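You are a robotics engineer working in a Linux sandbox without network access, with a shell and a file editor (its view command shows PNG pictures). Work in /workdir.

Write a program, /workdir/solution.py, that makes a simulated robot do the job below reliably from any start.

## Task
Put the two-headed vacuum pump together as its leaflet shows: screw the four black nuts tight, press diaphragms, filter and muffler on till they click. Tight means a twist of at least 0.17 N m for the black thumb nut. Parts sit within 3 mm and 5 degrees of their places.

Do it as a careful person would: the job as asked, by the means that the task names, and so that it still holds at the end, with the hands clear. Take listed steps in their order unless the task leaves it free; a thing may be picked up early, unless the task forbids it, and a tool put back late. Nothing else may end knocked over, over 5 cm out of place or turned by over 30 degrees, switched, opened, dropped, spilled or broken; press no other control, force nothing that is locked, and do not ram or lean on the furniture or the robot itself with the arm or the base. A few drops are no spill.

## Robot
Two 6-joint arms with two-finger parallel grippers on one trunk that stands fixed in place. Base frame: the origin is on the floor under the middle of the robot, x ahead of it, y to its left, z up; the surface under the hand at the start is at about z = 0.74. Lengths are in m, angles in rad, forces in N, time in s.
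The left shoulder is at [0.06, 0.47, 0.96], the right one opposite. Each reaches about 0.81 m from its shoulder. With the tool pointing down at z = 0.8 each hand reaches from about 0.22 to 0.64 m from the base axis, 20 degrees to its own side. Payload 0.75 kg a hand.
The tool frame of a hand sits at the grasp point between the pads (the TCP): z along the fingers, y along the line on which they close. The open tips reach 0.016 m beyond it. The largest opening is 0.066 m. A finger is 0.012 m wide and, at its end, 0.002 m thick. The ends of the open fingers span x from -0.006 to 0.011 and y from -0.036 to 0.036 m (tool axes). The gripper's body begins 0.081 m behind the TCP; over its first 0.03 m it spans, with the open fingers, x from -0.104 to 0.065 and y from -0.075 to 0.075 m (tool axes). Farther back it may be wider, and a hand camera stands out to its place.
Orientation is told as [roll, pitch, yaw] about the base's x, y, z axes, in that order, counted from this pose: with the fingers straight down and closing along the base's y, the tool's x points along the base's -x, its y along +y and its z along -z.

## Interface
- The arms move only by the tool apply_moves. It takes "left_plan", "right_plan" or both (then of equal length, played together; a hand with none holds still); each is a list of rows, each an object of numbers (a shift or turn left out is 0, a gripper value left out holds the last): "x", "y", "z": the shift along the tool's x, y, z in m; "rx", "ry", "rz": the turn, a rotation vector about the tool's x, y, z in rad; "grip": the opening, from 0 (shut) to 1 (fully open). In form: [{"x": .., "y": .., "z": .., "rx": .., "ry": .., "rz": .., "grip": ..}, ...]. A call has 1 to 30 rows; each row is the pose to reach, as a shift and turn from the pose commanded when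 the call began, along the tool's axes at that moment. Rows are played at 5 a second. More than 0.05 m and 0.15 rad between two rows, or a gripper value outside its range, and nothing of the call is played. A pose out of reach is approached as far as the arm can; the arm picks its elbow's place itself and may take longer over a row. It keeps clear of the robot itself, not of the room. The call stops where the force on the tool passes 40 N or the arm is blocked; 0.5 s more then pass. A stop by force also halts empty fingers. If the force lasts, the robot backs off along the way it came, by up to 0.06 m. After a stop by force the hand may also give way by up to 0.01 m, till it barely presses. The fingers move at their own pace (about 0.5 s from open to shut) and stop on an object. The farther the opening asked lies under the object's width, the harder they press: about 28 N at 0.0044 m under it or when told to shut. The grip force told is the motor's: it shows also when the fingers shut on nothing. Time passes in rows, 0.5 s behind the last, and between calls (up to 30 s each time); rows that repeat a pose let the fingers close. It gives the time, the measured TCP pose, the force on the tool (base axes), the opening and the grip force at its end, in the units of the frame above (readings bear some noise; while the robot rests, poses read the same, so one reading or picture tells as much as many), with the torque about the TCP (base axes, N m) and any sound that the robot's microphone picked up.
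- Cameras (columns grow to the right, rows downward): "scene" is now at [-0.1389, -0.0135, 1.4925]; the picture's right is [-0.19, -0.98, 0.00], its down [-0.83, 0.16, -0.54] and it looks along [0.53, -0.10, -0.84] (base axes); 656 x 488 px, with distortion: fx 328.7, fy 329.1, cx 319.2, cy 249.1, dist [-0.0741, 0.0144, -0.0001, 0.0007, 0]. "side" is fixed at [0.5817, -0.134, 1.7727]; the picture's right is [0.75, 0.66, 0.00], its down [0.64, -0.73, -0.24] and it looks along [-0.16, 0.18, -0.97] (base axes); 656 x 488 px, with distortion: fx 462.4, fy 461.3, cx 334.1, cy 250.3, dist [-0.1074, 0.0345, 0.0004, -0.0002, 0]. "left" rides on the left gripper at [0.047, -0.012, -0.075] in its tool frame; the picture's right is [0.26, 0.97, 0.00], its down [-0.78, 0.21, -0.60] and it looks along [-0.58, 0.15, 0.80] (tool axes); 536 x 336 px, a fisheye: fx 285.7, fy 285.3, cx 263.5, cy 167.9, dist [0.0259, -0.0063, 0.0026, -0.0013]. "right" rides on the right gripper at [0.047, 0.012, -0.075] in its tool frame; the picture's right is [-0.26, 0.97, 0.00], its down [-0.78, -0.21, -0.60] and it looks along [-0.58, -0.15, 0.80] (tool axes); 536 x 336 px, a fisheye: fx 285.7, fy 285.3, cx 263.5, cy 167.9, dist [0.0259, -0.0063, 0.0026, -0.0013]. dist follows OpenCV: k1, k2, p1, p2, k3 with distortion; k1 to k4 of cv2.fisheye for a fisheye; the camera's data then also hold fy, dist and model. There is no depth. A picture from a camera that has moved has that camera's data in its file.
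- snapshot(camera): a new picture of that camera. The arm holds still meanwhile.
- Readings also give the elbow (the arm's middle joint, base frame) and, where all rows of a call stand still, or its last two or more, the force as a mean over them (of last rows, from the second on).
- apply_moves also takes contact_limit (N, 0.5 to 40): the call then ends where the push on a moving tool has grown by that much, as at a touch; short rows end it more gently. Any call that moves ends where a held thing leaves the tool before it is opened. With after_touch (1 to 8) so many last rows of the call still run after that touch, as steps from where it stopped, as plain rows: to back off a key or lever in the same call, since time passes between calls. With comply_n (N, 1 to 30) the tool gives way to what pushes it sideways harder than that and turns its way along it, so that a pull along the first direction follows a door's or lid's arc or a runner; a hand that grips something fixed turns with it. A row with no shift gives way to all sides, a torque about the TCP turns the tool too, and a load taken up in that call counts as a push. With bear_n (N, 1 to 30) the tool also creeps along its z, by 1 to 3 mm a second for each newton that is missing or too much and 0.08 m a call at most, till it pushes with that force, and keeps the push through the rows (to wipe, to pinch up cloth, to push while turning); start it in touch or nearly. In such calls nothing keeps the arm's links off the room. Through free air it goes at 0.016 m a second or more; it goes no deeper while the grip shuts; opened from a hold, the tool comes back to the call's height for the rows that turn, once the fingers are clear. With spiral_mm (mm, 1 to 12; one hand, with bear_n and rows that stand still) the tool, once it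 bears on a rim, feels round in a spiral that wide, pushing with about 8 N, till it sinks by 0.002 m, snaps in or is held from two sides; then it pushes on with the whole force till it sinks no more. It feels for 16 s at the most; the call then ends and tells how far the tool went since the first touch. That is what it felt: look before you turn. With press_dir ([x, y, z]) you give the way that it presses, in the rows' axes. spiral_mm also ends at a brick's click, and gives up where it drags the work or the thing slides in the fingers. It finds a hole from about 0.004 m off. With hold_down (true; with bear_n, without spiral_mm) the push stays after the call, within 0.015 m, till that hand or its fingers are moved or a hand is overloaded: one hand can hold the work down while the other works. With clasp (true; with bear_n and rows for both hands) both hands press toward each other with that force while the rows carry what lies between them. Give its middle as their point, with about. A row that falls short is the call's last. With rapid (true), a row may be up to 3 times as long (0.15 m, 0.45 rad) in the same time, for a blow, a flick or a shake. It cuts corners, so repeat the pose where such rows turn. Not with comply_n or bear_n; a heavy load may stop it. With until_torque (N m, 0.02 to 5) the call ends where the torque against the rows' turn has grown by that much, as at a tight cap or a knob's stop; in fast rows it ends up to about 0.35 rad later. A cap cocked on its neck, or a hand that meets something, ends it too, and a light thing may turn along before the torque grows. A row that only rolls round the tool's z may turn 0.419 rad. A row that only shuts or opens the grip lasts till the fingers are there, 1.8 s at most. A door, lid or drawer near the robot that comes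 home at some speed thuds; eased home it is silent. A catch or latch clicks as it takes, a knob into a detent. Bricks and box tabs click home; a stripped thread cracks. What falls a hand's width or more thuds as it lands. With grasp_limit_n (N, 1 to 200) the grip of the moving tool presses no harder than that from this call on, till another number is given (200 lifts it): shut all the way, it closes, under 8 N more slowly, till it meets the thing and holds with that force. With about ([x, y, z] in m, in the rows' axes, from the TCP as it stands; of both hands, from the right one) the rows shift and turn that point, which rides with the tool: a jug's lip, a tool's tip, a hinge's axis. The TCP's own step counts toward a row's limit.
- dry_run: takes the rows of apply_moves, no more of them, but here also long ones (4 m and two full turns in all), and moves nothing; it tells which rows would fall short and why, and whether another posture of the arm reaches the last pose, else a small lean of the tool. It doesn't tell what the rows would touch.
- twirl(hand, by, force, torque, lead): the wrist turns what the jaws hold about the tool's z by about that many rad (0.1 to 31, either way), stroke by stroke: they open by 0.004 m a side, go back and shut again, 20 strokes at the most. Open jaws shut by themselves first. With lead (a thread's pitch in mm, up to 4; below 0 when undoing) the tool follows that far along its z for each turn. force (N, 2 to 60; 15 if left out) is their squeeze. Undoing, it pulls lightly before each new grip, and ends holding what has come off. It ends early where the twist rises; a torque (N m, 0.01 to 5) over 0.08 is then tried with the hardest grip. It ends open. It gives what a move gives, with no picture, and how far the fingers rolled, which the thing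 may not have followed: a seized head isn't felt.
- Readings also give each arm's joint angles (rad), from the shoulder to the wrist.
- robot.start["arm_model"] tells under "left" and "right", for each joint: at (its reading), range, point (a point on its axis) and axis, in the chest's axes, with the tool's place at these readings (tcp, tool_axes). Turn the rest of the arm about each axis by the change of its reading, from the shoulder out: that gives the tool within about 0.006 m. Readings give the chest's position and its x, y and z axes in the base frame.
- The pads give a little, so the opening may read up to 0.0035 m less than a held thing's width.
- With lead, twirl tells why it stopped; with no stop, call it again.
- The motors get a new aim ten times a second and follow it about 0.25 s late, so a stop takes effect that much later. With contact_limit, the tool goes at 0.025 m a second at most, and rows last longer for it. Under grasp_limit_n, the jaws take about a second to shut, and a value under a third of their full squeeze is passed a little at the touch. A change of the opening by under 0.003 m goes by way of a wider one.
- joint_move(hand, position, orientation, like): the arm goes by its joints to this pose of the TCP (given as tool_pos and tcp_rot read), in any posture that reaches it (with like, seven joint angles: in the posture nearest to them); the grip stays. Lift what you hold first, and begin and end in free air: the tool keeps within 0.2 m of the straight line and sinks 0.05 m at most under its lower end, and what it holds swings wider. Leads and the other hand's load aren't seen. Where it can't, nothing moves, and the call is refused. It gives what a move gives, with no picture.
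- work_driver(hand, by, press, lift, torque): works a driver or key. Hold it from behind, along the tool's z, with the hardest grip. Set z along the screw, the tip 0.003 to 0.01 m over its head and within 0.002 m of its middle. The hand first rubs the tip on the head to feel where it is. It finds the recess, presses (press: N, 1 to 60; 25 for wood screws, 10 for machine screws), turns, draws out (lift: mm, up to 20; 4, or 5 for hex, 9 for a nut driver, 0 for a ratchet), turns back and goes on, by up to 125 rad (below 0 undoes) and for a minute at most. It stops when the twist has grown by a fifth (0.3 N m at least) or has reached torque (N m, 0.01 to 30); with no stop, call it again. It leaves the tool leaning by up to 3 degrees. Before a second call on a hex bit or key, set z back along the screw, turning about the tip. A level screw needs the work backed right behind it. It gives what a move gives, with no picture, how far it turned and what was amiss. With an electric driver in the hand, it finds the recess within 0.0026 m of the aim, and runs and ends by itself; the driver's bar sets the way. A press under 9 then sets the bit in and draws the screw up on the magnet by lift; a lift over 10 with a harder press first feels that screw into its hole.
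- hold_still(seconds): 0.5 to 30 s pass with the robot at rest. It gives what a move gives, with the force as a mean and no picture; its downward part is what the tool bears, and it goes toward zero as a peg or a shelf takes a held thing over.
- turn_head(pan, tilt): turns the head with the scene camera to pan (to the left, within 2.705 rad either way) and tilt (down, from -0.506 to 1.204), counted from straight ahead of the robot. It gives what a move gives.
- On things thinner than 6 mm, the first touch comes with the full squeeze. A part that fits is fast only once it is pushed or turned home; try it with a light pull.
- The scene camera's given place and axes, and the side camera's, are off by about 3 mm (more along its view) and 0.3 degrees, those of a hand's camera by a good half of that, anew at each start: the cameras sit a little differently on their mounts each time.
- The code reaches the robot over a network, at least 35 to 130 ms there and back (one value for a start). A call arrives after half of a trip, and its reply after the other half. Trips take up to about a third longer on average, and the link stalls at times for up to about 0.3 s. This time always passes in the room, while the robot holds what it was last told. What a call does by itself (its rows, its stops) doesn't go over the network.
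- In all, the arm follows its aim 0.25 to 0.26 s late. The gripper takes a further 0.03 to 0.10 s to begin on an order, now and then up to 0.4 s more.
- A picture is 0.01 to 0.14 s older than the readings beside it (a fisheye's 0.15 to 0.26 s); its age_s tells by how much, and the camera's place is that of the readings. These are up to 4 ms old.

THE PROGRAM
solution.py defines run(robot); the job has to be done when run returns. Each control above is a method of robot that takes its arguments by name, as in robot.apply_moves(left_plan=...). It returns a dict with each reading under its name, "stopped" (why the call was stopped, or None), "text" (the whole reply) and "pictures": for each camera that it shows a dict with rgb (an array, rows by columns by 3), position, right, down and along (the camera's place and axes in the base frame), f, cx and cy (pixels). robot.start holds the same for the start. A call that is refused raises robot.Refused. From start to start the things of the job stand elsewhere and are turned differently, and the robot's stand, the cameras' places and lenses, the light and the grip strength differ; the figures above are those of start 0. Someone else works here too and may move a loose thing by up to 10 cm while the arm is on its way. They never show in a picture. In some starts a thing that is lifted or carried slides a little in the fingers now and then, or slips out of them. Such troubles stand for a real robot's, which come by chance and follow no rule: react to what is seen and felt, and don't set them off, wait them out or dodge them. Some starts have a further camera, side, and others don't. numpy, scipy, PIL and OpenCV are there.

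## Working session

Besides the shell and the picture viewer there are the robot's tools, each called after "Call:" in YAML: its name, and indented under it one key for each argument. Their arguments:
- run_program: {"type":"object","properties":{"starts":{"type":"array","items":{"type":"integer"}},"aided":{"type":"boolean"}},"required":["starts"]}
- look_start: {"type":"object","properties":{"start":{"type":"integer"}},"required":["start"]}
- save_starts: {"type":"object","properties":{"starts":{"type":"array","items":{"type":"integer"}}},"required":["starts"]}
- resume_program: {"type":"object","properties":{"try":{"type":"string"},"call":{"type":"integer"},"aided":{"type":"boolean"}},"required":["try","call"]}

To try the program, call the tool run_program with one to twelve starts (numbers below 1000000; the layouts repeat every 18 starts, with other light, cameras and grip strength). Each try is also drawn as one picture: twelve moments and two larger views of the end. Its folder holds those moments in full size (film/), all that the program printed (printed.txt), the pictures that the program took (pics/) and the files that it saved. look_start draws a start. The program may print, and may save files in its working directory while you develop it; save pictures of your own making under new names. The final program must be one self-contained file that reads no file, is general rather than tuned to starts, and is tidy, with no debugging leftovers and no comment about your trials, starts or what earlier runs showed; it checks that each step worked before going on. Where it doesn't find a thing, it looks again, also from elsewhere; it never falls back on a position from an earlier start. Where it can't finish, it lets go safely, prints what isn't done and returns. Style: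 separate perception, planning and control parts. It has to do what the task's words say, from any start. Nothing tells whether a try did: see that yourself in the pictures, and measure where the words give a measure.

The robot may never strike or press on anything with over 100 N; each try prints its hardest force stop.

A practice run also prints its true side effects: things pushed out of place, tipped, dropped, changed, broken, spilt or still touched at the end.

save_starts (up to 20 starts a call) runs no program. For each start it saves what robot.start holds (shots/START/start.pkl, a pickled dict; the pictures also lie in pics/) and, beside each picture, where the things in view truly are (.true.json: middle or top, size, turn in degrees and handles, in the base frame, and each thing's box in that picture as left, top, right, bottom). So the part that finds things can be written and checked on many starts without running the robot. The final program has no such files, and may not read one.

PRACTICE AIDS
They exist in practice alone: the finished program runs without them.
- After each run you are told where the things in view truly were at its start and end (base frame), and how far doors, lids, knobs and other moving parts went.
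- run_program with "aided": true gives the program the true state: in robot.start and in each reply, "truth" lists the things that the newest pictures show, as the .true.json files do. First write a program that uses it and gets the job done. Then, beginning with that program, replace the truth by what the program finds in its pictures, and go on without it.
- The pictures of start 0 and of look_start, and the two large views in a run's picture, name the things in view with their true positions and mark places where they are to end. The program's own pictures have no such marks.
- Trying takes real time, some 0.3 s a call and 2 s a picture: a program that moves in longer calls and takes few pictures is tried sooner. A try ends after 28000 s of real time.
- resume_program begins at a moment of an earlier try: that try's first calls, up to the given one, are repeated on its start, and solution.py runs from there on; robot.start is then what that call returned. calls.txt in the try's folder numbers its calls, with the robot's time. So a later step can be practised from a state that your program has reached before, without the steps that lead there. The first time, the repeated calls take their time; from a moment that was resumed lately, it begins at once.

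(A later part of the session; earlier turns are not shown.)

```bash
cd /workdir; wc -l src/* dev/*.py; ls runs | tail -20
```

```text
   147 src/a_geometry.py
   135 src/b_shapes.py
   128 src/c_parts.py
   500 src/d_perception.py
   408 src/e_planning.py
   215 src/f_control.py
   199 src/g_handling.py
   214 src/h_job.py
    12 dev/an1.py
    15 dev/an2.py
     4 dev/an3.py
     4 dev/base.py
     6 dev/build.py
    25 dev/calib.py
    44 dev/calib2.py
     8 dev/ck.py
    28 dev/col.py
     9 dev/crop.py
    14 dev/crops.py
    38 dev/det.py
    20 dev/det2.py
    16 dev/det3.py
   114 dev/devlog.py
    27 dev/errm.py
    45 dev/fing.py
    32 dev/hand0.py
     5 dev/lay.py
    10 dev/leaf.py
    71 dev/lib.py
    11 dev/m1.py
     8 dev/m2.py
    64 dev/m3.py
    72 dev/m4.py
    41 dev/m5.py
    26 dev/models.py
    14 dev/plan0.py
    29 dev/plan1.py
    27 dev/plan2.py
    21 dev/plan3.py
    10 dev/plan4.py
    12 dev/pnp0.py
    14 dev/sheet.py
     4 dev/t_seek.py
    21 dev/tools.py
    27 dev/x1.py
    16 dev/x2.py
    38 dev/x3.py
    29 dev/x4.py
    15 dev/x5.py
     1 dev/x6.py
    29 dev/x7.py
    37 dev/x8.py
    50 dev/x9.py
    13 dev/x_hand.py
    15 dev/zoom.py
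  3137 total
010_start12
011_start0
011_start10
011_start13
011_start9
012_start12
012_start6
013_start1
013_start12
014_start1
014_start12
015_start1
016_start1
017_start1
018_start1
019_start1
020_start1
020_start12
021_start1
021_start6
```

```bash
cd /workdir; cat src/a_geometry* src/b_shapes* src/c_parts*
```

```text
"""Assembles the two-headed vacuum pump in the order of its leaflet.

The parts are found by fitting their shapes to the pictures. Every fine move is
measured in the hand's own camera, since the arm's readings are too coarse for it.
"""
import cv2
import numpy as np
from scipy.spatial.transform import Rotation


class Trouble(Exception):
    """A step did not work."""


# ======================================================================
# Geometry
# ======================================================================

MM = 0.001
UP, LEVEL = np.array([0.0, 0.0, 1.0]), np.array([1.0, 1.0, 0.0])
TOOL_DOWN = np.diag([-1.0, 1.0, -1.0])


def turn(vector):
    """The rotation matrix of a rotation vector."""
    return cv2.Rodrigues(np.array(vector, float))[0]


def turn_vector(matrix):
    return Rotation.from_matrix(matrix).as_rotvec()


def about_z(angle):
    return turn([0.0, 0.0, angle])


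def unit(v):
    v = np.asarray(v, float)
    return v / np.maximum(np.linalg.norm(v, axis=-1, keepdims=True), 1e-12)


def wrap(angle, period=2 * np.pi):
    return (angle + period / 2) % period - period / 2


def shortest_turn(a, b):
    """The least rotation that takes direction a to direction b."""
    axis = np.cross(a, b)
    return turn(unit(axis) * np.arctan2(np.linalg.norm(axis), a @ b))


class Pose:
    """A rigid frame: rotation R and position p."""

    def __init__(self, p=(0, 0, 0), R=None):
        self.p = np.array(p, float)
        self.R = np.eye(3) if R is None else np.array(R, float)

    def __matmul__(self, other):
        return Pose(self.p + self.R @ other.p, self.R @ other.R)

    def __call__(self, points):
        return np.asarray(points, float) @ self.R.T + self.p

    @property
    def inv(self):
        return Pose(-self.R.T @ self.p, self.R.T)

    @property
    def yaw(self):
        return np.arctan2(self.R[1, 0] - self.R[0, 1], self.R[0, 0] + self.R[1, 1])

    @property
    def lean(self):
        return np.arccos(np.clip(self.R[2, 2], -1, 1))

    def shifted(self, shift):
        return Pose(self.p + shift, self.R)

    def moved(self, step):
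        """Shifted by step[:3] and turned about its origin by step[3:], in the parent's axes."""
        return Pose(self.p + step[:3], turn(step[3:]) @ self.R)

    def step_to(self, other):
        return np.r_[other.p - self.p, turn_vector(other.R @ self.R.T)]

    def swung(self, centre, vector):
        R = turn(vector)
        return Pose(centre + R @ (self.p - centre), R @ self.R)


def level(p, yaw=0.0):
    return Pose(p, about_z(yaw))


def leaning(p, heading, tilt):
    """A tool at p that points down, and by tilt towards heading."""
    return Pose(p, about_z(heading) @ turn([0, -tilt, 0]) @ TOOL_DOWN)


def span(a, b):
    """How far two poses are apart, with the turn counted as a length."""
    step = a.step_to(b)
    return np.linalg.norm(step[:3]) + 0.15 * np.linalg.norm(step[3:])


def orthonormal(matrix):
    u, _, v = np.linalg.svd(matrix)
    return u @ v


class Lens:
    """Maps points in a camera's axes to pixels and back."""

    def __init__(self, picture):
        self.focal = np.array([picture["f"], picture.get("fy", picture["f"])])
        self.centre = np.array([picture["cx"], picture["cy"]])
        self.dist = np.array(picture.get("dist", np.zeros(5)), float)
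        self.fisheye = picture.get("model") == "fisheye"
        self.matrix = np.array([[self.focal[0], 0, self.centre[0]], [0, self.focal[1], self.centre[1]], [0, 0, 1]])

    def project(self, points):
        xy, z, k = points[..., :2], points[..., 2:], self.dist
        if self.fisheye:
            r = np.maximum(np.linalg.norm(xy, axis=-1, keepdims=True), 1e-9)
            a = np.minimum(np.arctan2(r, z), 1.5)
            s = a * a
            flat = xy / r * a * (1 + s * (k[0] + s * (k[1] + s * (k[2] + s * k[3]))))
        else:
            flat = np.clip(xy / np.maximum(z, 1e-6), -2, 2)
            x, y = flat[..., :1], flat[..., 1:]
            s = x * x + y * y
            skew = np.concatenate([2 * k[2] * x * y + k[3] * (s + 2 * x * x),
                                   2 * k[3] * x * y + k[2] * (s + 2 * y * y)], -1)
            flat = flat * (1 + s * (k[0] + s * (k[1] + s * k[4]))) + skew
        return flat * self.focal + self.centre

    def rays(self, pixels):
        pixels = np.asarray(pixels, float)
        undo = cv2.fisheye.undistortPoints if self.fisheye else cv2.undistortPoints
        flat = undo(np.ascontiguousarray(pixels).reshape(-1, 1, 2), self.matrix, self.dist).reshape(pixels.shape)
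        return unit(np.concatenate([flat, np.ones_like(flat[..., :1])], -1))


def camera_pose(picture):
    return Pose(picture["position"], orthonormal(np.column_stack([picture[k] for k in ("right", "down", "along")])))


# ======================================================================
# Shapes: the parts as boxes and cylinders
# ======================================================================

PAINT = {name: np.array(rgb, float) for name, rgb in dict(
    mat=(112, 162, 134), white=(240, 235, 225), red=(195, 55, 50), blue=(62, 98, 195), black=(58, 56, 56),
    metal=(175, 172, 170), brass=(165, 130, 50), sky=(70, 165, 235), orange=(220, 90, 60), hole=(28, 28, 28),
    grey=(100, 100, 102), steel=(150, 148, 146)).items()}
METAL_SIDE = np.array([80.0, 108.0, 98.0])
SIDE_SHADE = 0.6
THIN = 0.2


class Solid:
    """A box, or a cylinder along one axis. Sizes are given in mm. Marks are very thin solids."""

    def __init__(self, low, high, paint, axis=None, edges=True):
        low, high = np.array(low, float) * MM, np.array(high, float) * MM
        self.centre, self.half = (low + high) / 2, (high - low) / 2
        self.paint, self.axis, self.edges = paint, axis, edges
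        self.order = [0, 1, 2] if axis is None else [(axis + 1) % 3, (axis + 2) % 3, axis]

    def outline(self, eye, spacing):
        """Points on the edges that may show from eye, and their tangents."""
        h = self.half[self.order]
        flat = h < THIN * MM

        def along(length):
            n = int(np.clip(length / spacing, 3, 60))
            return (np.arange(n) + 0.5) / n

        points, tangents = [], []
        if self.axis is None:
            for a in np.flatnonzero(~flat):
                b, c = (a + 1) % 3, (a + 2) % 3
                for sb in ((0,) if flat[b] else (-1, 1)):
                    for sc in ((0,) if flat[c] else (-1, 1)):
                        s = along(2 * h[a])
                        line = np.zeros((len(s), 3))
                        line[:, a], line[:, b], line[:, c] = (2 * s - 1) * h[a], sb * h[b], sc * h[c]
                        points.append(line)
                        tangents.append(np.tile(np.eye(3)[a], (len(s), 1)))
        else:
            a = 2 * np.pi * along(max(2 * np.pi * h[0], 10 * spacing))
            for end in ((0,) if flat[2] else (-1, 1)):
                points.append(np.column_stack([h[0] * np.cos(a), h[0] * np.sin(a), 0 * a + end * h[2]]))
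                tangents.append(np.column_stack([-np.sin(a), np.cos(a), 0 * a]))
            e = (eye - self.centre)[self.order]
            if not flat[2] and np.hypot(e[0], e[1]) > h[0] * 1.01:
                s = along(2 * h[2])
                for side in (-1, 1):
                    a = np.arctan2(e[1], e[0]) + side * np.arccos(h[0] / np.hypot(e[0], e[1]))
                    points.append(np.column_stack([0 * s + h[0] * np.cos(a), 0 * s + h[0] * np.sin(a),
                                                   (2 * s - 1) * h[2]]))
                    tangents.append(np.tile(UP, (len(s), 1)))
        back = np.argsort(self.order)
        return np.vstack(points)[:, back] + self.centre, np.vstack(tangents)[:, back]

    def pierce(self, eye, rays):
        """Where the rays enter and leave, and the axis of the face they enter (3 for a curved one)."""
        o, h = (eye - self.centre)[self.order], self.half[self.order]
        d = rays[:, self.order]
        d = np.where(np.abs(d) < 1e-9, 1e-9, d)
        mid, span = -o / d, h / np.abs(d)
        enter, leave = mid - span, mid + span
        if self.axis is None:
            return enter.max(1), leave.min(1), enter.argmax(1)
        a = d[:, 0] ** 2 + d[:, 1] ** 2
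        b = (d[:, 0] * o[0] + d[:, 1] * o[1]) / a
        square = b * b - (o[0] ** 2 + o[1] ** 2 - h[0] ** 2) / a
        root = np.sqrt(np.maximum(square, 0))
        out = np.where(square > 0, np.minimum(root - b, leave[:, 2]), -np.inf)
        return np.maximum(-b - root, enter[:, 2]), out, np.where(enter[:, 2] > -b - root, self.axis, 3)

    def distance(self, points):
        """The signed distance of points from the surface."""
        h = self.half[self.order]
        d = (points - self.centre)[..., self.order]
        if self.axis is None:
            d = np.abs(d) - h
        else:
            d = np.stack([np.hypot(d[..., 0], d[..., 1]) - h[0], np.abs(d[..., 2]) - h[2]], -1)
        return np.linalg.norm(np.maximum(d, 0), axis=-1) + np.minimum(d.max(-1), 0)

    def colours(self):
        """The colour expected on the faces across x, y and z, and on a curved one."""
        top = PAINT[self.paint]
        side = METAL_SIDE if self.paint == "metal" else top * SIDE_SHADE
        return np.array([side, side, top, top * 0.85 if self.axis != 2 or self.paint == "steel" else side])


def box(x, y, z, paint, edges=True):
    return Solid((x[0], y[0], z[0]), (x[1], y[1], z[1]), paint, None, edges)


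def post(x, y, radius, z, paint, edges=True):
    return Solid((x - radius, y - radius, z[0]), (x + radius, y + radius, z[1]), paint, 2, edges)


def disc(x, y, radius, z, paint):
    return post(x, y, radius, (z, z + THIN / 2), paint)


def roller(y, z, radius, paint):
    return Solid((-radius, y[0], z - radius), (radius, y[1], z + radius), paint, 1)


class Shape:
    """A rigid set of solids. Its origin is the middle of its underside."""

    def __init__(self, solids):
        self.solids = list(solids)
        self.low = np.min([s.centre - s.half for s in self.solids], 0)
        self.high = np.max([s.centre + s.half for s in self.solids], 0)
        self.middle = (self.low + self.high) / 2
        self.radius = np.linalg.norm(self.high - self.low) / 2
        self.colours = np.array([s.colours() for s in self.solids])

    def outline(self, eye, spacing):
        pieces = [s.outline(eye, spacing) for s in self.solids if s.edges]
        return np.vstack([p for p, _ in pieces]), np.vstack([t for _, t in pieces])

    def cast(self, eye, rays, chord=0.0):
        """For each unit ray: the distance to the first hit (inf for none), the solid and the face."""
        depth, which, face = np.full(len(rays), np.inf), np.full(len(rays), -1), np.zeros(len(rays), int)
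        for i, solid in enumerate(self.solids):
            enter, leave, side = solid.pierce(eye, rays)
            hit = (leave - enter > chord) & (enter > 0) & (enter < depth)
            depth[hit], which[hit], face[hit] = enter[hit], i, side[hit]
        return depth, which, face

    def distance(self, points):
        return np.min([s.distance(points) for s in self.solids if s.half.min() > THIN * MM], 0)


# ======================================================================
# The parts of the pump and where they belong (mm; x ahead, y to the left)
# ======================================================================

TABLE = 0.74
BLOCK_Y, STUD_X, NIPPLE_Y = 70.2, 40.0, 16.1
PIPE_ENDS = (NIPPLE_Y - BLOCK_Y, BLOCK_Y - NIPPLE_Y)
BLOCK_TOP, PLATE_TOP, HEAD_TOP, STUD_TOP = 66.0, 76.0, 88.0, 100.0
THREAD, PITCH, TIGHT = 6 * MM, 1 * MM, 0.17


def drive_shape():
    solids = [box((-53.9, 53.9), (-105.2, 105.2), (0, 5.9), "black"), roller((-42.2, 42.2), 36.3, 27.8, "black")]
    for y, label in ((BLOCK_Y, "blue"), (-BLOCK_Y, "red")):
        solids += [box((-49.9, 49.9), (y - 28, y + 28), (5.9, 64.9), "metal"), disc(0, y, 22.9, 64.9, "steel"),
                   box((-50.0, -49.9), (y - 23.2, y + 23.2), (14.4, 50.9), label), disc(0, y, 3.9, 67.7, "steel")]
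        solids += [post(x, y, 2.9, (64.9, 98.4), "steel") for x in (-STUD_X, STUD_X)]
    return Shape(solids)


def plate_shape():
    return Shape([box((-50.1, 50.1), (-28.1, 28.1), (0, 9.6), "white"), disc(0, 0, 9.5, 9.6, "hole")]
                 + [disc(x, 0, 3.45, 9.6, "hole") for x in (-STUD_X, STUD_X)]
                 + [box((-11.8, 11.8), y, (9.6, 9.7), "orange") for y in ((14.2, 21.8), (-21.8, -14.2))])


def head_shape(paint, y):
    """y is the place of the brass nipple; the steel one stands opposite."""
    return Shape([box((-50, 50), (-28, 28), (0, 11.4), paint), post(0, y, 7.7, (11.4, 14.2), "brass"),
                  post(0, y, 4.8, (14.2, 23.4), "brass"), disc(0, y, 2.8, 25.0, "hole"),
                  post(0, -y, 3.0, (11.4, 19.0), "steel", False), disc(0, -y, 1.75, 19.9, "hole")]
                 + [disc(x, 0, 3.7, 11.4, "hole") for x in (-STUD_X, STUD_X)])


def pipe_shape():
    return Shape([roller(PIPE_ENDS, 17.1, 5.7, "sky")] + [post(0, y, 8.45, (0, 22.4), "grey") for y in PIPE_ENDS]
                 + [disc(0, y, 6.0, 25.6, "grey") for y in PIPE_ENDS])


def diaphragm_shape():
    return Shape([post(0, 0, 21.9, (0, 3.5), "black"), post(0, 0, 7.85, (3.5, 13.2), "black"),
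                  disc(0, 0, 7.85, 13.2, "grey")])


def nut_shape():
    return Shape([post(0, 0, 8.0, (0, 5.3), "black", False), post(0, 0, 11.9, (5.3, 14.4), "black"),
                  disc(0, 0, 3.15, 14.4, "hole")])


def filter_shape():
    return Shape([post(0, 0, 11.8, (0, 11.4), "blue"), post(0, 0, 11.4, (11.4, 35.8), "brass"),
                  post(0, 0, 11.9, (35.8, 38.5), "blue")])


class Hold:
    """A way to grip a part. Lengths are given in mm.

    width: between the pads. play: how much wider the fingers open. tips: how high over the part's underside their
    ends stay. at: the grip's middle, in the part's x and y. along: the hand's heading to the part; None for any,
    in steps of so many degrees.
    """

    def __init__(self, width, tips, along=None, at=(0, 0), play=12.0, step=12):
        self.width, self.tips, self.at, self.opening = width * MM, tips * MM, np.r_[at, 0] * MM, (width + play) * MM
        self.headings = np.radians(np.arange(0, 360, step)) if along is None else np.array([along, along + np.pi])


class Kind:
    """A sort of part.

    tone, mark: the colour by which it is picked out, and the height of that colour's middle in mm.
    period: the turn after which it looks the same (0 for a round one).
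    holds: the first is the one to fit it with; the others serve to fetch it from a tight place.
    tops: the spots (x, y, z in mm) on which the closed fingertips can push it down. weight is in N.
    """

    def __init__(self, name, shape, count, tone, mark, period, holds=(), tops=(), weight=0.2):
        self.name, self.shape, self.count, self.tone, self.mark = name, shape, count, tone, mark * MM
        self.period, self.holds, self.weight = period, holds, weight
        self.touches = [Hold(0.0, z, at=(x, y), play=0.0) for x, y, z in tops]


ACROSS = Hold(56, 2.0, 0.0, play=10)
BY_RIM = [Hold(21, 3.0, 0.0, (0, y), 10) for y in (17.5, -17.5)]
BY_BLOCK = [Hold(56, 53.0, 0.0, (-36, y), 10) for y in (BLOCK_Y, -BLOCK_Y)]
DRIVE = Kind("pump drive", drive_shape(), 1, "red", 32.6, 2 * np.pi, BY_BLOCK, weight=0.0)
DIAPHRAGM = Kind("pump diaphragm", diaphragm_shape(), 2, "dark", 2, 0, [Hold(15.7, 5.0, play=8, step=5)],
                 [(0, 0, 13.5)])
PLATE = Kind("valve plate", plate_shape(), 2, "light", 9, np.pi, [ACROSS] + BY_RIM, [(25, 0, 10), (-25, 0, 10)], 0.8)
BLUE_HEAD = Kind("blue pump head", head_shape("blue", NIPPLE_Y), 1, "blue", 7, 2 * np.pi,
                 [ACROSS, Hold(9.6, 15.5, at=(0, NIPPLE_Y))], [(25, 0, 12), (-25, 0, 12)], 1.3)
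RED_HEAD = Kind("red pump head", head_shape("red", -NIPPLE_Y), 1, "red", 7, 2 * np.pi,
                [ACROSS, Hold(9.6, 15.5, at=(0, -NIPPLE_Y))], [(25, 0, 12), (-25, 0, 12)], 1.3)
NUT = Kind("black thumb nut", nut_shape(), 4, "dark", 9, 0, [Hold(23.5, 3.5, play=10)])
PIPE = Kind("link pipe", pipe_shape(), 1, "sky", 17, np.pi,
            [Hold(11.4, 10.0, np.pi / 2)] + [Hold(16.9, 10.0, at=(0, y)) for y in PIPE_ENDS],
            [(0, y, 26) for y in PIPE_ENDS])
FILTER = Kind("inlet filter", filter_shape(), 1, "blue", 38, 0, [Hold(23.0, 20.0)], [(0, 0, 39)])
MUFFLER = Kind("exhaust muffler", Shape([post(0, 0, 10.1, (0, 29.7), "red")]), 1, "red", 15, 0, [Hold(20.3, 13.0)],
               [(0, 0, 30)])
PARTS = (PLATE, BLUE_HEAD, RED_HEAD, PIPE, DIAPHRAGM, FILTER, MUFFLER, NUT)


class Seat:
    """A part's place on the drive. Lengths are given in mm.

    mouth: the height at which it first meets what guides it. way: whether it is laid, clicked or screwed on.
    """

    def __init__(self, name, kind, at, mouth, way="laid"):
        self.name, self.kind, self.way = name, kind, way
        self.pose, self.mouth = Pose(np.array(at) * MM), (mouth - at[2]) * MM


SEATS = (Seat("left diaphragm", DIAPHRAGM, (0, BLOCK_Y, 61.5), 68, "clicked"),
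         Seat("right diaphragm", DIAPHRAGM, (0, -BLOCK_Y, 61.5), 68, "clicked"),
         Seat("right valve plate", PLATE, (0, -BLOCK_Y, BLOCK_TOP), STUD_TOP),
         Seat("left valve plate", PLATE, (0, BLOCK_Y, BLOCK_TOP), STUD_TOP),
         Seat("red head", RED_HEAD, (0, -BLOCK_Y, PLATE_TOP), STUD_TOP),
         Seat("blue head", BLUE_HEAD, (0, BLOCK_Y, PLATE_TOP), STUD_TOP),
         Seat("far left nut", NUT, (STUD_X, BLOCK_Y, HEAD_TOP), STUD_TOP, "screwed"),
         Seat("near left nut", NUT, (-STUD_X, BLOCK_Y, HEAD_TOP), STUD_TOP, "screwed"),
         Seat("far right nut", NUT, (STUD_X, -BLOCK_Y, HEAD_TOP), STUD_TOP, "screwed"),
         Seat("near right nut", NUT, (-STUD_X, -BLOCK_Y, HEAD_TOP), STUD_TOP, "screwed"),
         Seat("link pipe", PIPE, (0, 0, HEAD_TOP), 96),
         Seat("inlet filter", FILTER, (0, BLOCK_Y + NIPPLE_Y, 90.2), 101, "clicked"),
         Seat("exhaust muffler", MUFFLER, (0, -BLOCK_Y - NIPPLE_Y, 90.2), 101, "clicked"))
```

```bash
cd /workdir; cat src/d_perception*
```

```text
# ======================================================================
# Perception
# ======================================================================

GUESSED = np.array([8 * MM, 8 * MM, 0, 0, 0, 0.15])
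LYING = np.array([2.5 * MM, 2.5 * MM, 0, 0, 0, 0.04])
STANDING = np.array([0.5 * MM, 0.5 * MM, 0, 0, 0, 0.003])
HELD = np.array([0.25 * MM, 0.25 * MM, 1.5 * MM, 0.007, 0.007, 0.015])
JOSTLED = np.array([0.5 * MM, 0.5 * MM, 1.5 * MM, 0.03, 0.03, 0.015])
THREADED = np.array([0.05 * MM, 0.05 * MM, 0.7 * MM, 0, 0, 0])
PLACED = np.array([0.5 * MM, 0.5 * MM, 2.0 * MM, 0.01, 0.01, 0.005])
FITTED = np.array([0.15 * MM, 0.15 * MM, 0, 0, 0, 0.002])
FINGER_BLADE = np.array([[9, 0, 16.5], [-1, 0, 16.3], [9, 1.5, 16.3], [-20.5, 5, -43], [22, 5, -34.5],
                         [21, 24.5, -41.5], [-21, 22, -45], [-23, 9, -76], [-22, 22, -75]]) * MM
FINGER_KNUCKLE = np.array([[16.5, 5, -32.5], [18.5, 24, -34], [21, 5.5, -40], [25.5, 28.5, -42], [23.5, 6, -46.5],
                           [28, 26, -50.5], [17, 7, -69], [21, 24, -74], [-20, 7, -75], [-20, 22, -75]]) * MM
FINGER_EDGES = (((-2.4, 0.3, 11.7), (-15.6, 3.7, -27.3), (-1, 0, 0), 20),
                ((9.4, 2.3, 13.7), (15.4, 12.1, -13.5), (1, 0, 0), 16),
                ((1.0, 0.0, 16.2), (8.0, 0.2, 16.7), (0, 0, 1), 4))


def finger_mask(lens, mount, opening, size, margin):
    """The pixels of a hand's picture that its fingers cover."""
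    mask = np.zeros(size, np.uint8)
    share = np.linspace(0, 1, 5)[:, None, None]
    for corners in (FINGER_BLADE, FINGER_KNUCKLE):
        i, j = np.triu_indices(len(corners), 1)
        points = (corners[i] * share + corners[j] * (1 - share)).reshape(-1, 3) + [0, opening / 2, 0]
        for side in (1, -1):
            pixels = lens.project(mount.inv(points * [1, side, 1]))
            cv2.fillConvexPoly(mask, cv2.convexHull(np.round(pixels).astype(np.int32)), 1)
    return cv2.dilate(mask, cv2.getStructuringElement(cv2.MORPH_ELLIPSE, (2 * margin + 1,) * 2)) > 0


def sample(image, pixels):
    """The image's values at these pixels, interpolated."""
    shape = pixels.shape[:-1]
    flat = pixels.reshape(-1, 2).astype(np.float32)
    count = len(flat)
    flat = np.vstack([flat, np.zeros((-count % 1024, 2), np.float32)]).reshape(-1, 1024, 2)
    values = cv2.remap(image, flat, None, cv2.INTER_LINEAR, borderMode=cv2.BORDER_REPLICATE)
    return values.reshape(-1, *image.shape[2:])[:count].reshape(shape + image.shape[2:])


def find_mount(pictures, mount, opening):
    """Where a hand's camera truly sits on the tool, from the outline of the dark, open fingers in its pictures."""
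    lens = Lens(pictures[0])
    points, along, outward = np.hstack([
        (np.linspace(a, b, n) * MM + [0, opening / 2, 0], [np.subtract(b, a)] * n, [out] * n) * np.array([1, side, 1])
        for a, b, out, n in FINGER_EDGES for side in (1, -1)])
    images = [cv2.GaussianBlur(picture["rgb"].max(2).astype(np.float32), (0, 0), 0.8) for picture in pictures]
    for width, step, gap in ((7 * MM, 1 * MM, 3.0), (1 * MM, 0.2 * MM, 1.2)):
        pixels, ahead, outside = [lens.project(mount.inv(points + 1e-4 * unit(d))) for d in (0 * along, along, outward)]
        normal = unit(ahead - pixels)[:, ::-1] * [1, -1]
        normal *= gap * np.sign(np.sum((outside - pixels) * normal, 1, keepdims=True))
        shifts = grid(*[(width, step)] * 3)
        pixels = lens.project(mount.inv(points - shifts[:, None]))
        score = sum(np.clip(sample(image, pixels + normal) - sample(image, pixels - normal), 0, 70).sum(1)
                    for image in images)
        mount = mount.shifted(shifts[score.argmax()])
    return mount


TONES = ("mat", "dark", "red", "blue", "sky", "brass", "light")
CHROMA = np.array([[0.274, 0.397], [0.335, 0.347], [0.56, 0.23], [0.19, 0.32], [0.18, 0.37], [0.45, 0.39]])
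MAT, DARK, LIGHT = map(TONES.index, ("mat", "dark", "light"))
KIN = np.array([TONES.index({"light": "dark", "sky": "blue"}.get(name, name)) for name in TONES])


def tones_of(rgb):
    """Sorts balanced colours into the tones, by their shares of red and green and by their brightness."""
    total = rgb.sum(-1) + 1e-3
    tone = np.linalg.norm(rgb[..., None, :2] / total[..., None, None] - CHROMA, axis=-1).argmin(-1)
    tone[(tone == MAT) & (total < 210)] = DARK
    tone[(tone == DARK) & (total > 570)] = LIGHT
    return tone


class Body:
    """A frame with a pose in its parent (or in the room). spread is the covariance that the last fit left."""

    def __init__(self, pose, parent=None):
        self.pose, self.parent, self.spread = pose, parent, np.zeros((6, 6))

    @property
    def place(self):
        return self.pose if self.parent is None else self.parent.place @ self.pose

    @property
    def lineage(self):
        return [self] + (self.parent.lineage if self.parent else [])

    def pixel_motion(self, motion, points):
        """How pixels move with this body's three shifts and three turns, given how they move with its points."""
        axes = self.parent.place.R if self.parent else np.eye(3)
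        return np.concatenate([motion @ axes, np.cross((points - self.place.p)[:, None], motion) @ axes], -1)


class Camera(Body):
    """A camera. Its gain makes the green mat in the given picture come out in the mat's own colour."""

    def __init__(self, picture, pose, parent=None):
        super().__init__(pose, parent)
        rgb = picture["rgb"].reshape(-1, 3).astype(float)
        green = (rgb[:, 1] > 1.2 * rgb[:, 0]) & (rgb[:, 1] > 0.98 * rgb[:, 2]) & (rgb[:, 1] > 50)
        self.gain = PAINT["mat"] / np.median(rgb[green], 0) if green.mean() > 0.01 else np.ones(3)


class Item(Body):
    """A part. play is one sigma of each shift and turn (in the room's axes) by which a fit may move it.

    edges and support tell how many of its edge points were last in view, and the share confirmed.
    """

    def __init__(self, kind, pose, play=LYING):
        super().__init__(pose)
        self.kind, self.shape, self.play = kind, kind.shape, play
        self.edges, self.support = 0, 0.0

    def attach(self, parent, play):
        self.pose, self.parent, self.play = (parent.place.inv @ self.place if parent else self.place), parent, play

    def slack(self):
        """A square root of the covariance that its play amounts to; a round part doesn't turn about its axis."""
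        root = np.kron(np.eye(2), self.parent.place.R.T if self.parent else np.eye(3)) * self.play
        if not self.kind.period:
            root[3:] -= np.outer(self.pose.R[:, 2], self.pose.R[:, 2]) @ root[3:]
        return root


class View:
    """A picture, its camera, and the pixels that are blind."""

    def __init__(self, picture, camera, blind=None):
        self.rgb = picture["rgb"].astype(np.float32)
        self.smooth = cv2.GaussianBlur(self.rgb, (0, 0), 0.6)
        self.tones = tones_of(self.smooth * camera.gain)
        self.lens, self.camera = Lens(picture), camera
        self.clear = np.zeros(self.rgb.shape[:2], bool)
        self.clear[2:-2, 2:-2] = True
        if blind is not None:
            self.clear &= ~blind

    @property
    def eye(self):
        return self.camera.place.p

    def project(self, points):
        return self.lens.project(self.camera.place.inv(points))

    def rays(self, pixels):
        return self.lens.rays(pixels) @ self.camera.place.R.T

    def index(self, pixels):
        x, y = np.round(pixels[..., 0]).astype(int), np.round(pixels[..., 1]).astype(int)
        return np.clip(y, 0, self.clear.shape[0] - 1), np.clip(x, 0, self.clear.shape[1] - 1)

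    def shows(self, pixels):
        return self.clear[self.index(pixels)]

    def on_plane(self, pixels, height):
        rays, eye = self.rays(pixels), self.eye
        return eye + rays * ((height - eye[2]) / np.minimum(rays[..., 2], -0.05))[..., None]


def cast_scene(eye, items, rays, chord=0.0):
    """For rays from eye: the depth of the first hit, the item hit and the colour to expect."""
    depth, owner = np.full(len(rays), np.inf), np.full(len(rays), -1)
    colour = np.tile(PAINT["mat"], (len(rays), 1))
    for index, item in enumerate(items):
        pose = item.place
        towards = pose(item.shape.middle) - eye
        near = np.flatnonzero(towards @ towards - (rays @ towards) ** 2 < item.shape.radius ** 2)
        if len(near):
            d, which, face = item.shape.cast(pose.inv(eye), rays[near] @ pose.R, chord)
            first = d < depth[near]
            hit = near[first]
            depth[hit], owner[hit] = d[first], index
            colour[hit] = item.shape.colours[which[first], face[first]]
    return depth, owner, colour


class Edges:
    """The points on the items' edges that the view should show, and the change of colour across each.

    Edges between two black faces are left out: they hardly show.
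    """

    def __init__(self, view, items, pitch=4.0):
        eye = view.eye
        points, tangents, owner = [np.zeros((0, 3))], [np.zeros((0, 3))], [np.zeros(0, int)]
        for index, item in enumerate(items):
            pose = item.place
            spacing = pitch * np.linalg.norm(pose(item.shape.middle) - eye) / view.lens.focal[0]
            p, t = item.shape.outline(pose.inv(eye), spacing)
            points.append(pose(p))
            tangents.append(t @ pose.R.T)
            owner.append(np.full(len(p), index))
        points, tangents, owner = np.vstack(points), np.vstack(tangents), np.concatenate(owner)
        pixels = view.project(points)
        ahead = unit(points - eye) @ view.camera.place.R[:, 2] > 0.3
        keep = np.flatnonzero(view.shows(pixels) & ahead)
        reach = np.linalg.norm(points[keep] - eye, axis=1)
        keep = keep[cast_scene(eye, items, unit(points[keep] - eye), 0.05 * MM)[0] > reach - 0.6 * MM]
        self.view, self.points, self.owner, self.pixels = view, points[keep], owner[keep], pixels[keep]
        self.along = unit(view.project(self.points + tangents[keep] * 1e-4) - self.pixels)
        self.normal = self.along[:, ::-1] * [1, -1]
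        self.change = np.zeros((len(keep), 3))
        if len(keep):
            beside = np.vstack([self.pixels + 1.2 * self.normal, self.pixels - 1.2 * self.normal])
            colour = cast_scene(eye, items, view.rays(beside))[2]
            self.change = colour[:len(keep)] - colour[len(keep):]
            black = (colour.max(1) > PAINT["hole"].max()) & (colour.max(1) <= PAINT["black"].max())
            self.keep(~black.reshape(2, -1).all(0))

    def keep(self, chosen):
        for name in ("points", "owner", "pixels", "along", "normal", "change"):
            setattr(self, name, getattr(self, name)[chosen])

    def strength(self, gradient):
        """How well colour gradients (point, candidate, rgb) across the edges agree with the expected change."""
        size = np.linalg.norm(self.change, axis=1)[:, None]
        signed = np.einsum("nkc,nc->nk", gradient, unit(self.change))
        plain = np.linalg.norm(gradient, axis=-1)
        return np.where(size > 110, np.maximum(signed, 0), np.maximum(signed, 0.7 * plain))

    def match(self, width):
        """The offset along each normal to the likeliest edge in the picture, and its weight."""
        if not len(self.owner):
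            return np.zeros(0), np.zeros(0)
        steps = np.arange(-width - 1.0, width + 1.01, 0.5)
        line = self.pixels[:, None] + steps[None, :, None] * self.normal[:, None]
        profile = sum(sample(self.view.smooth, line + s * self.along[:, None]) for s in (-1.0, 0.0, 1.0)) / 3
        strength = self.strength(profile[:, 2:] - profile[:, :-2])
        left, mid, right, offsets = strength[:, :-2], strength[:, 1:-1], strength[:, 2:], steps[2:-2]
        peak = (mid >= left) & (mid > right) & (mid > 3.0) & self.view.shows(line[:, 2:-2])
        score = peak * np.sqrt(np.minimum(mid, 60)) * np.exp(-(offsets / width) ** 2)
        rows, best = np.arange(len(score)), score.argmax(1)
        left, mid, right = left[rows, best], mid[rows, best], right[rows, best]
        offset = offsets[best] + 0.25 * (left - right) / np.minimum(left - 2 * mid + right, -1e-6)
        found = score[rows, best] > 0
        return np.where(found, offset, 0.0), found * np.minimum(mid / 20, 1.0)

    def motion(self, items, bodies):
        """How each pixel moves as each body moves: (point, 2, body, 6)."""
        view = self.view
        slope = np.stack([view.project(self.points + d) - self.pixels for d in np.eye(3) * 1e-5], -1) / 1e-5
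        result = np.zeros((len(self.owner), 2, len(bodies), 6))
        for index, body in enumerate(bodies):
            sign = (np.array([body in item.lineage for item in items], int) - (body in view.camera.lineage))[self.owner]
            own = sign != 0
            result[own, :, index] = body.pixel_motion(slope[own], self.points[own]) * sign[own, None, None]
        return result


def fit(view, items, slacks, searches=(6, 3, 2)):
    """Adjusts bodies till the items' edges agree with the picture.

    slacks gives, for each body that may move, a square root of the covariance of its pose.
    searches: how many pixels to either side an edge is sought, round by round.
    """
    bodies, roots = list(slacks), np.array(list(slacks.values()))
    starts, state = [body.pose for body in bodies], np.zeros(6 * len(bodies))
    for search in searches:
        edges = Edges(view, items)
        offset, weight = edges.match(search)
        slope = np.einsum("nu,nubk->nbk", edges.normal, edges.motion(items, bodies))
        slope = np.einsum("nbk,bkj->nbj", slope, roots).reshape(len(offset), len(state))
        step = np.zeros(len(state))
        for width in np.geomspace(search * 0.7, max(0.5, search * 0.2), 5):
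            w = weight / (1 + ((offset - slope @ step) / width) ** 2) ** 2
            spread = np.linalg.inv(slope.T @ (slope * w[:, None]) + np.eye(len(state)))
            step = spread @ (slope.T @ (w * offset) - state)
        state += step
        for index, (body, root) in enumerate(zip(bodies, roots)):
            own = slice(6 * index, 6 * index + 6)
            body.pose, body.spread = starts[index].moved(root @ state[own]), root @ spread[own, own] @ root.T
    confirmed = (weight > 0.2) & (np.abs(offset - slope @ step) < 1.0)
    for index, item in enumerate(items):
        item.edges = int((edges.owner == index).sum())
        item.support = confirmed[edges.owner == index].mean() if item.edges else 0.0


def refit(view, items, item, steps):
    """Fits one part anew from each of these steps (in the room's axes); keeps a fit that is clearly better."""
    close = [other for other in items if np.linalg.norm(other.place.p - item.place.p) < 0.15]
    start, axes = item.pose, np.kron(np.eye(2), item.parent.place.R if item.parent else np.eye(3))
    fits = [(max(0.5, item.support + 0.1), start, item.support)]
    for step in steps:
        item.pose = start.moved(step @ axes)
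        fit(view, close, {item: 2 * item.slack()}, (5, 3, 2))
        fits.append((item.support * (item.edges > 10) - 5 * np.linalg.norm(step[:3]), item.pose, item.support))
    _, item.pose, item.support = max(fits, key=lambda each: each[0])


def scan(view, items, body, steps):
    """Tries these steps on a body and keeps the one with which the edges agree best."""
    edges = Edges(view, items, 6.0)
    moving = np.flatnonzero(np.abs(edges.motion(items, [body])).sum((1, 2, 3)) > 0)
    if len(moving) < 6:
        return
    edges.keep(moving[::max(1, len(moving) // 250)])
    pixels = edges.pixels[:, None] + np.einsum("nuk,sk->nsu", edges.motion(items, [body])[:, :, 0], steps)
    soft, across = cv2.GaussianBlur(view.rgb, (0, 0), 1.3), 1.5 * edges.normal[:, None]
    strength = edges.strength(sample(soft, pixels + across) - sample(soft, pixels - across))
    score = np.where(view.shows(pixels), np.sqrt(np.minimum(strength, 70)), 2.0).sum(0)
    body.pose = body.pose.moved(steps[score.argmax()])


def grid(*ranges):
    """All combinations of values; each range is (half its width, its step)."""
    axes = [np.arange(-round(width / step), round(width / step) + 1) * step for width, step in ranges]
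    return np.stack(np.meshgrid(*axes, indexing="ij"), -1).reshape(-1, len(ranges))


def sweep_aim(view, items, body, angle):
    """Finds the aim of the camera that this body carries, when it may be off by this angle."""
    turns = grid((angle, 0.009), (angle, 0.009), (angle * 0.6, 0.035)) @ view.camera.place.R.T
    scan(view, items, body, np.hstack([np.cross(view.eye - body.pose.p, turns), turns]))


class Likeness:
    """How far a picture bears out an item's colours.

    seen: the share of it, and of the pixels round it, that should show. inside: how well it has its colours there.
    around: the share of the pixels round it that don't have its tone. ground: the share of them that show the mat.
    """

    def __init__(self, view, item, items):
        self.seen = self.inside = self.around = self.ground = 0.0
        shape, eye, size = item.shape, view.eye, np.array(view.clear.shape[::-1])
        if unit(item.place(shape.middle) - eye) @ view.camera.place.R[:, 2] < 0.5:
            return
        corners = view.project(item.place(shape.middle + grid(*[(1, 1)] * 3) * (shape.high - shape.low) / 2))
        low, high = np.maximum(corners.min(0), -80), np.minimum(corners.max(0), size + 80)
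        if np.any(high <= low):
            return
        step = int(np.sqrt(np.prod(high - low) / 2500)) + 1
        lattice = np.stack(np.meshgrid(*[np.arange(int(a) - 4 * step, b + 4 * step, step) for a, b in zip(low, high)]))
        pixels = lattice.reshape(2, -1).T
        rays = view.rays(pixels)
        depth, _, colour = cast_scene(eye, [item], rays)
        free = view.shows(pixels) & (cast_scene(eye, [i for i in items if i is not item], rays)[0] >= depth)
        own = np.isfinite(depth)
        near, far = [cv2.dilate(own.reshape(lattice.shape[1:]).astype(np.uint8), np.ones((n, n))).ravel() > 0
                     for n in (3, 7)]
        if np.sum(own & free) * step ** 2 >= 25:
            found, expected, ring = KIN[view.tones[view.index(pixels)]], KIN[tones_of(colour)], far & ~near
            self.seen = np.mean(free[own | ring])
            self.inside = np.mean(np.where(found == expected, 1.0, 0.4 * (found != MAT))[own & free])
            beside = np.append(found[ring & free], MAT)
            self.around, self.ground = np.mean(beside != KIN[TONES.index(item.kind.tone)]), np.mean(beside == MAT)

    @property
    def merit(self):
        return self.inside * self.around


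def patches(view, chosen, height):
    """The patches of the chosen pixels, laid out at a height: (middle, length, heading) of each."""
    mask = cv2.morphologyEx(chosen.astype(np.uint8), cv2.MORPH_OPEN, np.ones((2, 2)))
    contours, tree = cv2.findContours(mask, cv2.RETR_CCOMP, cv2.CHAIN_APPROX_NONE)
    found = []
    for number, contour in enumerate(contours):
        if len(contour) > 7 and tree[0, number, 3] < 0:
            middle, sides, angle = cv2.minAreaRect(view.on_plane(contour[:, 0] - 0.5, height)[:, :2].astype(np.float32))
            found.append((np.array(middle), max(sides), np.radians(angle + 90 * (sides[1] > sides[0]))))
    return found


def unexplained(view, items):
    """The pixels that show neither the mat nor a known item."""
    strange, covered = (view.tones != MAT) & view.clear, np.zeros(view.clear.shape, np.uint8)
    rows, columns = np.nonzero(strange)
    if len(rows):
        covered[rows, columns] = cast_scene(view.eye, items, view.rays(np.column_stack([columns, rows])))[1] >= 0
    return strange & ~cv2.dilate(covered, np.ones((5, 5))).astype(bool)


def guesses(view, kind, strange):
    """Poses at which a part of this kind may be lying."""
    def toned(name):
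        return patches(view, strange & (view.tones == TONES.index(name)), TABLE + kind.mark)

    if kind is DRIVE:
        reds, blues = [[middle for middle, length, _ in toned(name) if 0.02 < length < 0.1] for name in ("red", "blue")]
        return [level([*(red + blue) / 2, TABLE], np.arctan2(red[0] - blue[0], blue[1] - red[1])) @ Pose([0.05, 0, 0])
                for red in reds for blue in blues if abs(np.linalg.norm(red - blue) - 2 * BLOCK_Y * MM) < 0.02]
    deep, wide, height = kind.shape.high - kind.shape.low
    size, across = max(deep, wide), np.pi / 2 * (wide > deep)
    found = toned(kind.tone) + patches(view, strange, TABLE + min(kind.mark, height / 2))
    return [level([*middle, TABLE], heading + across + extra) for middle, length, heading in found
            for extra in ((0, np.pi) if kind.period > np.pi else (0,))
            if 0.45 * size < length < 1.25 * size + 2.5 * height]


def detect(view, kind, poses, items):
    """The part of this kind that the picture shows best near one of these poses, or None."""
    best, best_merit = None, 0.0
    for pose in poses:
        item = Item(kind, pose, GUESSED)
        close = [other for other in items if np.linalg.norm(other.place.p - pose.p) < 0.3]
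        if Likeness(view, item, close).merit < 0.45:
            continue
        fit(view, close + [item], {item: item.slack()}, (5, 3, 2, 2))
        like = Likeness(view, item, close)
        merit = like.merit + 0.2 * item.support
        plain = like.seen > 0.7 and like.inside > 0.62 and like.around > 0.8 and like.ground > 0.45
        if plain and item.support > 0.6 and merit > best_merit:
            best, best_merit = item, merit
    return best


class Bench:
    """What is known of the parts, kept up from picture to picture. The drive is the landmark for all else."""

    def __init__(self):
        self.items, self.drive, self.origin = [], None, None
        self.overview, self.open_ground = None, None

    def others(self, item):
        return [other for other in self.items if other is not item]

    def loose(self, kinds=PARTS):
        return [item for item in self.items if item.kind in kinds and item.parent is None]

    def missing(self, doubtful=()):
        counted = [item.kind for item in self.items if item not in doubtful]
        return [kind for kind in (DRIVE,) + PARTS if counted.count(kind) < kind.count]

    def backing(self):
        """The share of the edges of the drive, and of what is fitted to it, that the last picture confirmed."""
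        pump = [item for item in self.items if self.drive in item.lineage]
        return (sum(item.support * item.edges for item in pump) + 30) / (sum(item.edges for item in pump) + 40)

    @property
    def astray(self):
        return self.backing() < 0.45 and self.drive.parent is None

    def track(self, view, carrier, root, searches):
        """Fits the parts and the camera's carrier to a picture; root is the slack of that carrier."""
        before = {item: item.pose for item in self.items}
        fit(view, self.items, {carrier: root, **{item: item.slack() for item in self.items}}, searches)
        for item in self.items:
            if item.support < 0.45 or item.edges < 10:
                item.pose = before[item]

    def seek_drive(self, view, reach, angle):
        """Seeks the drive this far round its known place, and keeps a place that the picture bears out clearly."""
        drive, before, backing = self.drive, self.drive.pose, self.backing()
        for share in (1.0, 0.3):
            steps = grid(*[(share * reach, share * reach / 12)] * 2, (share * angle, share * angle / 6))
            scan(view, self.items, drive, np.insert(steps, [2, 2, 2], 0.0, 1))
        fit(view, self.items, {drive: np.diag(GUESSED)})
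        if self.backing() < max(0.6, backing + 0.2):
            drive.pose = before
            fit(view, self.items, {drive: np.zeros((6, 6))}, (2,))

    def review(self, view):
        """Forgets the loose parts that the picture shows to be gone; looks for missing ones, and anew for doubtful ones."""
        for item in self.loose():
            if item.support < 0.7:
                like = Likeness(view, item, self.items)
                if like.seen > 0.75 and (like.inside < 0.5 or max(like.around, item.support) < 0.4):
                    self.items.remove(item)
        doubtful = [item for item in self.loose() if item.edges > 15 and item.support < 0.45]
        strange = None
        for kind in self.missing(doubtful):
            while kind in self.missing(doubtful) and (self.drive or kind is DRIVE):
                known = [item for item in self.items if item not in doubtful]
                strange = unexplained(view, known) if strange is None else strange
                item = detect(view, kind, list(filter(self.within, guesses(view, kind, strange))), known)
                if item is None:
                    break
                self.add(item, doubtful)
                strange = None

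    def add(self, item, doubtful):
        """Takes in a newly found part, in the stead of doubtful ones that lie in its place or are one too many."""
        item.play = STANDING if item.kind is DRIVE else LYING
        if item.kind is DRIVE:
            self.drive, self.origin = item, item.pose
        self.items.append(item)
        for other in sorted(set(doubtful) & set(self.items), key=lambda other: span(other.place, item.place)):
            overlap = item.shape.distance(item.place.inv(other.place.p + MM * UP)) < 5 * MM
            if overlap or sum(each.kind is other.kind for each in self.items) > other.kind.count:
                self.items.remove(other)

    def within(self, pose):
        """Whether a place belongs to this kit's part of the bench."""
        return 0.2 < pose.p[0] < 0.9 and abs(pose.p[1] - (self.drive.pose.p[1] if self.drive else 0.0)) < 0.44

    def map_ground(self, view):
        """Keeps, from a picture of the whole bench, where nothing but the mat and the known parts are."""
        other = cv2.morphologyEx(unexplained(view, self.items).astype(np.uint8), cv2.MORPH_OPEN, np.ones((2, 2)))
        self.overview, self.open_ground = view, view.clear & (other == 0)

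    def on_mat(self, points):
        return self.open_ground[self.overview.index(self.overview.project(points))].all(-1)
```

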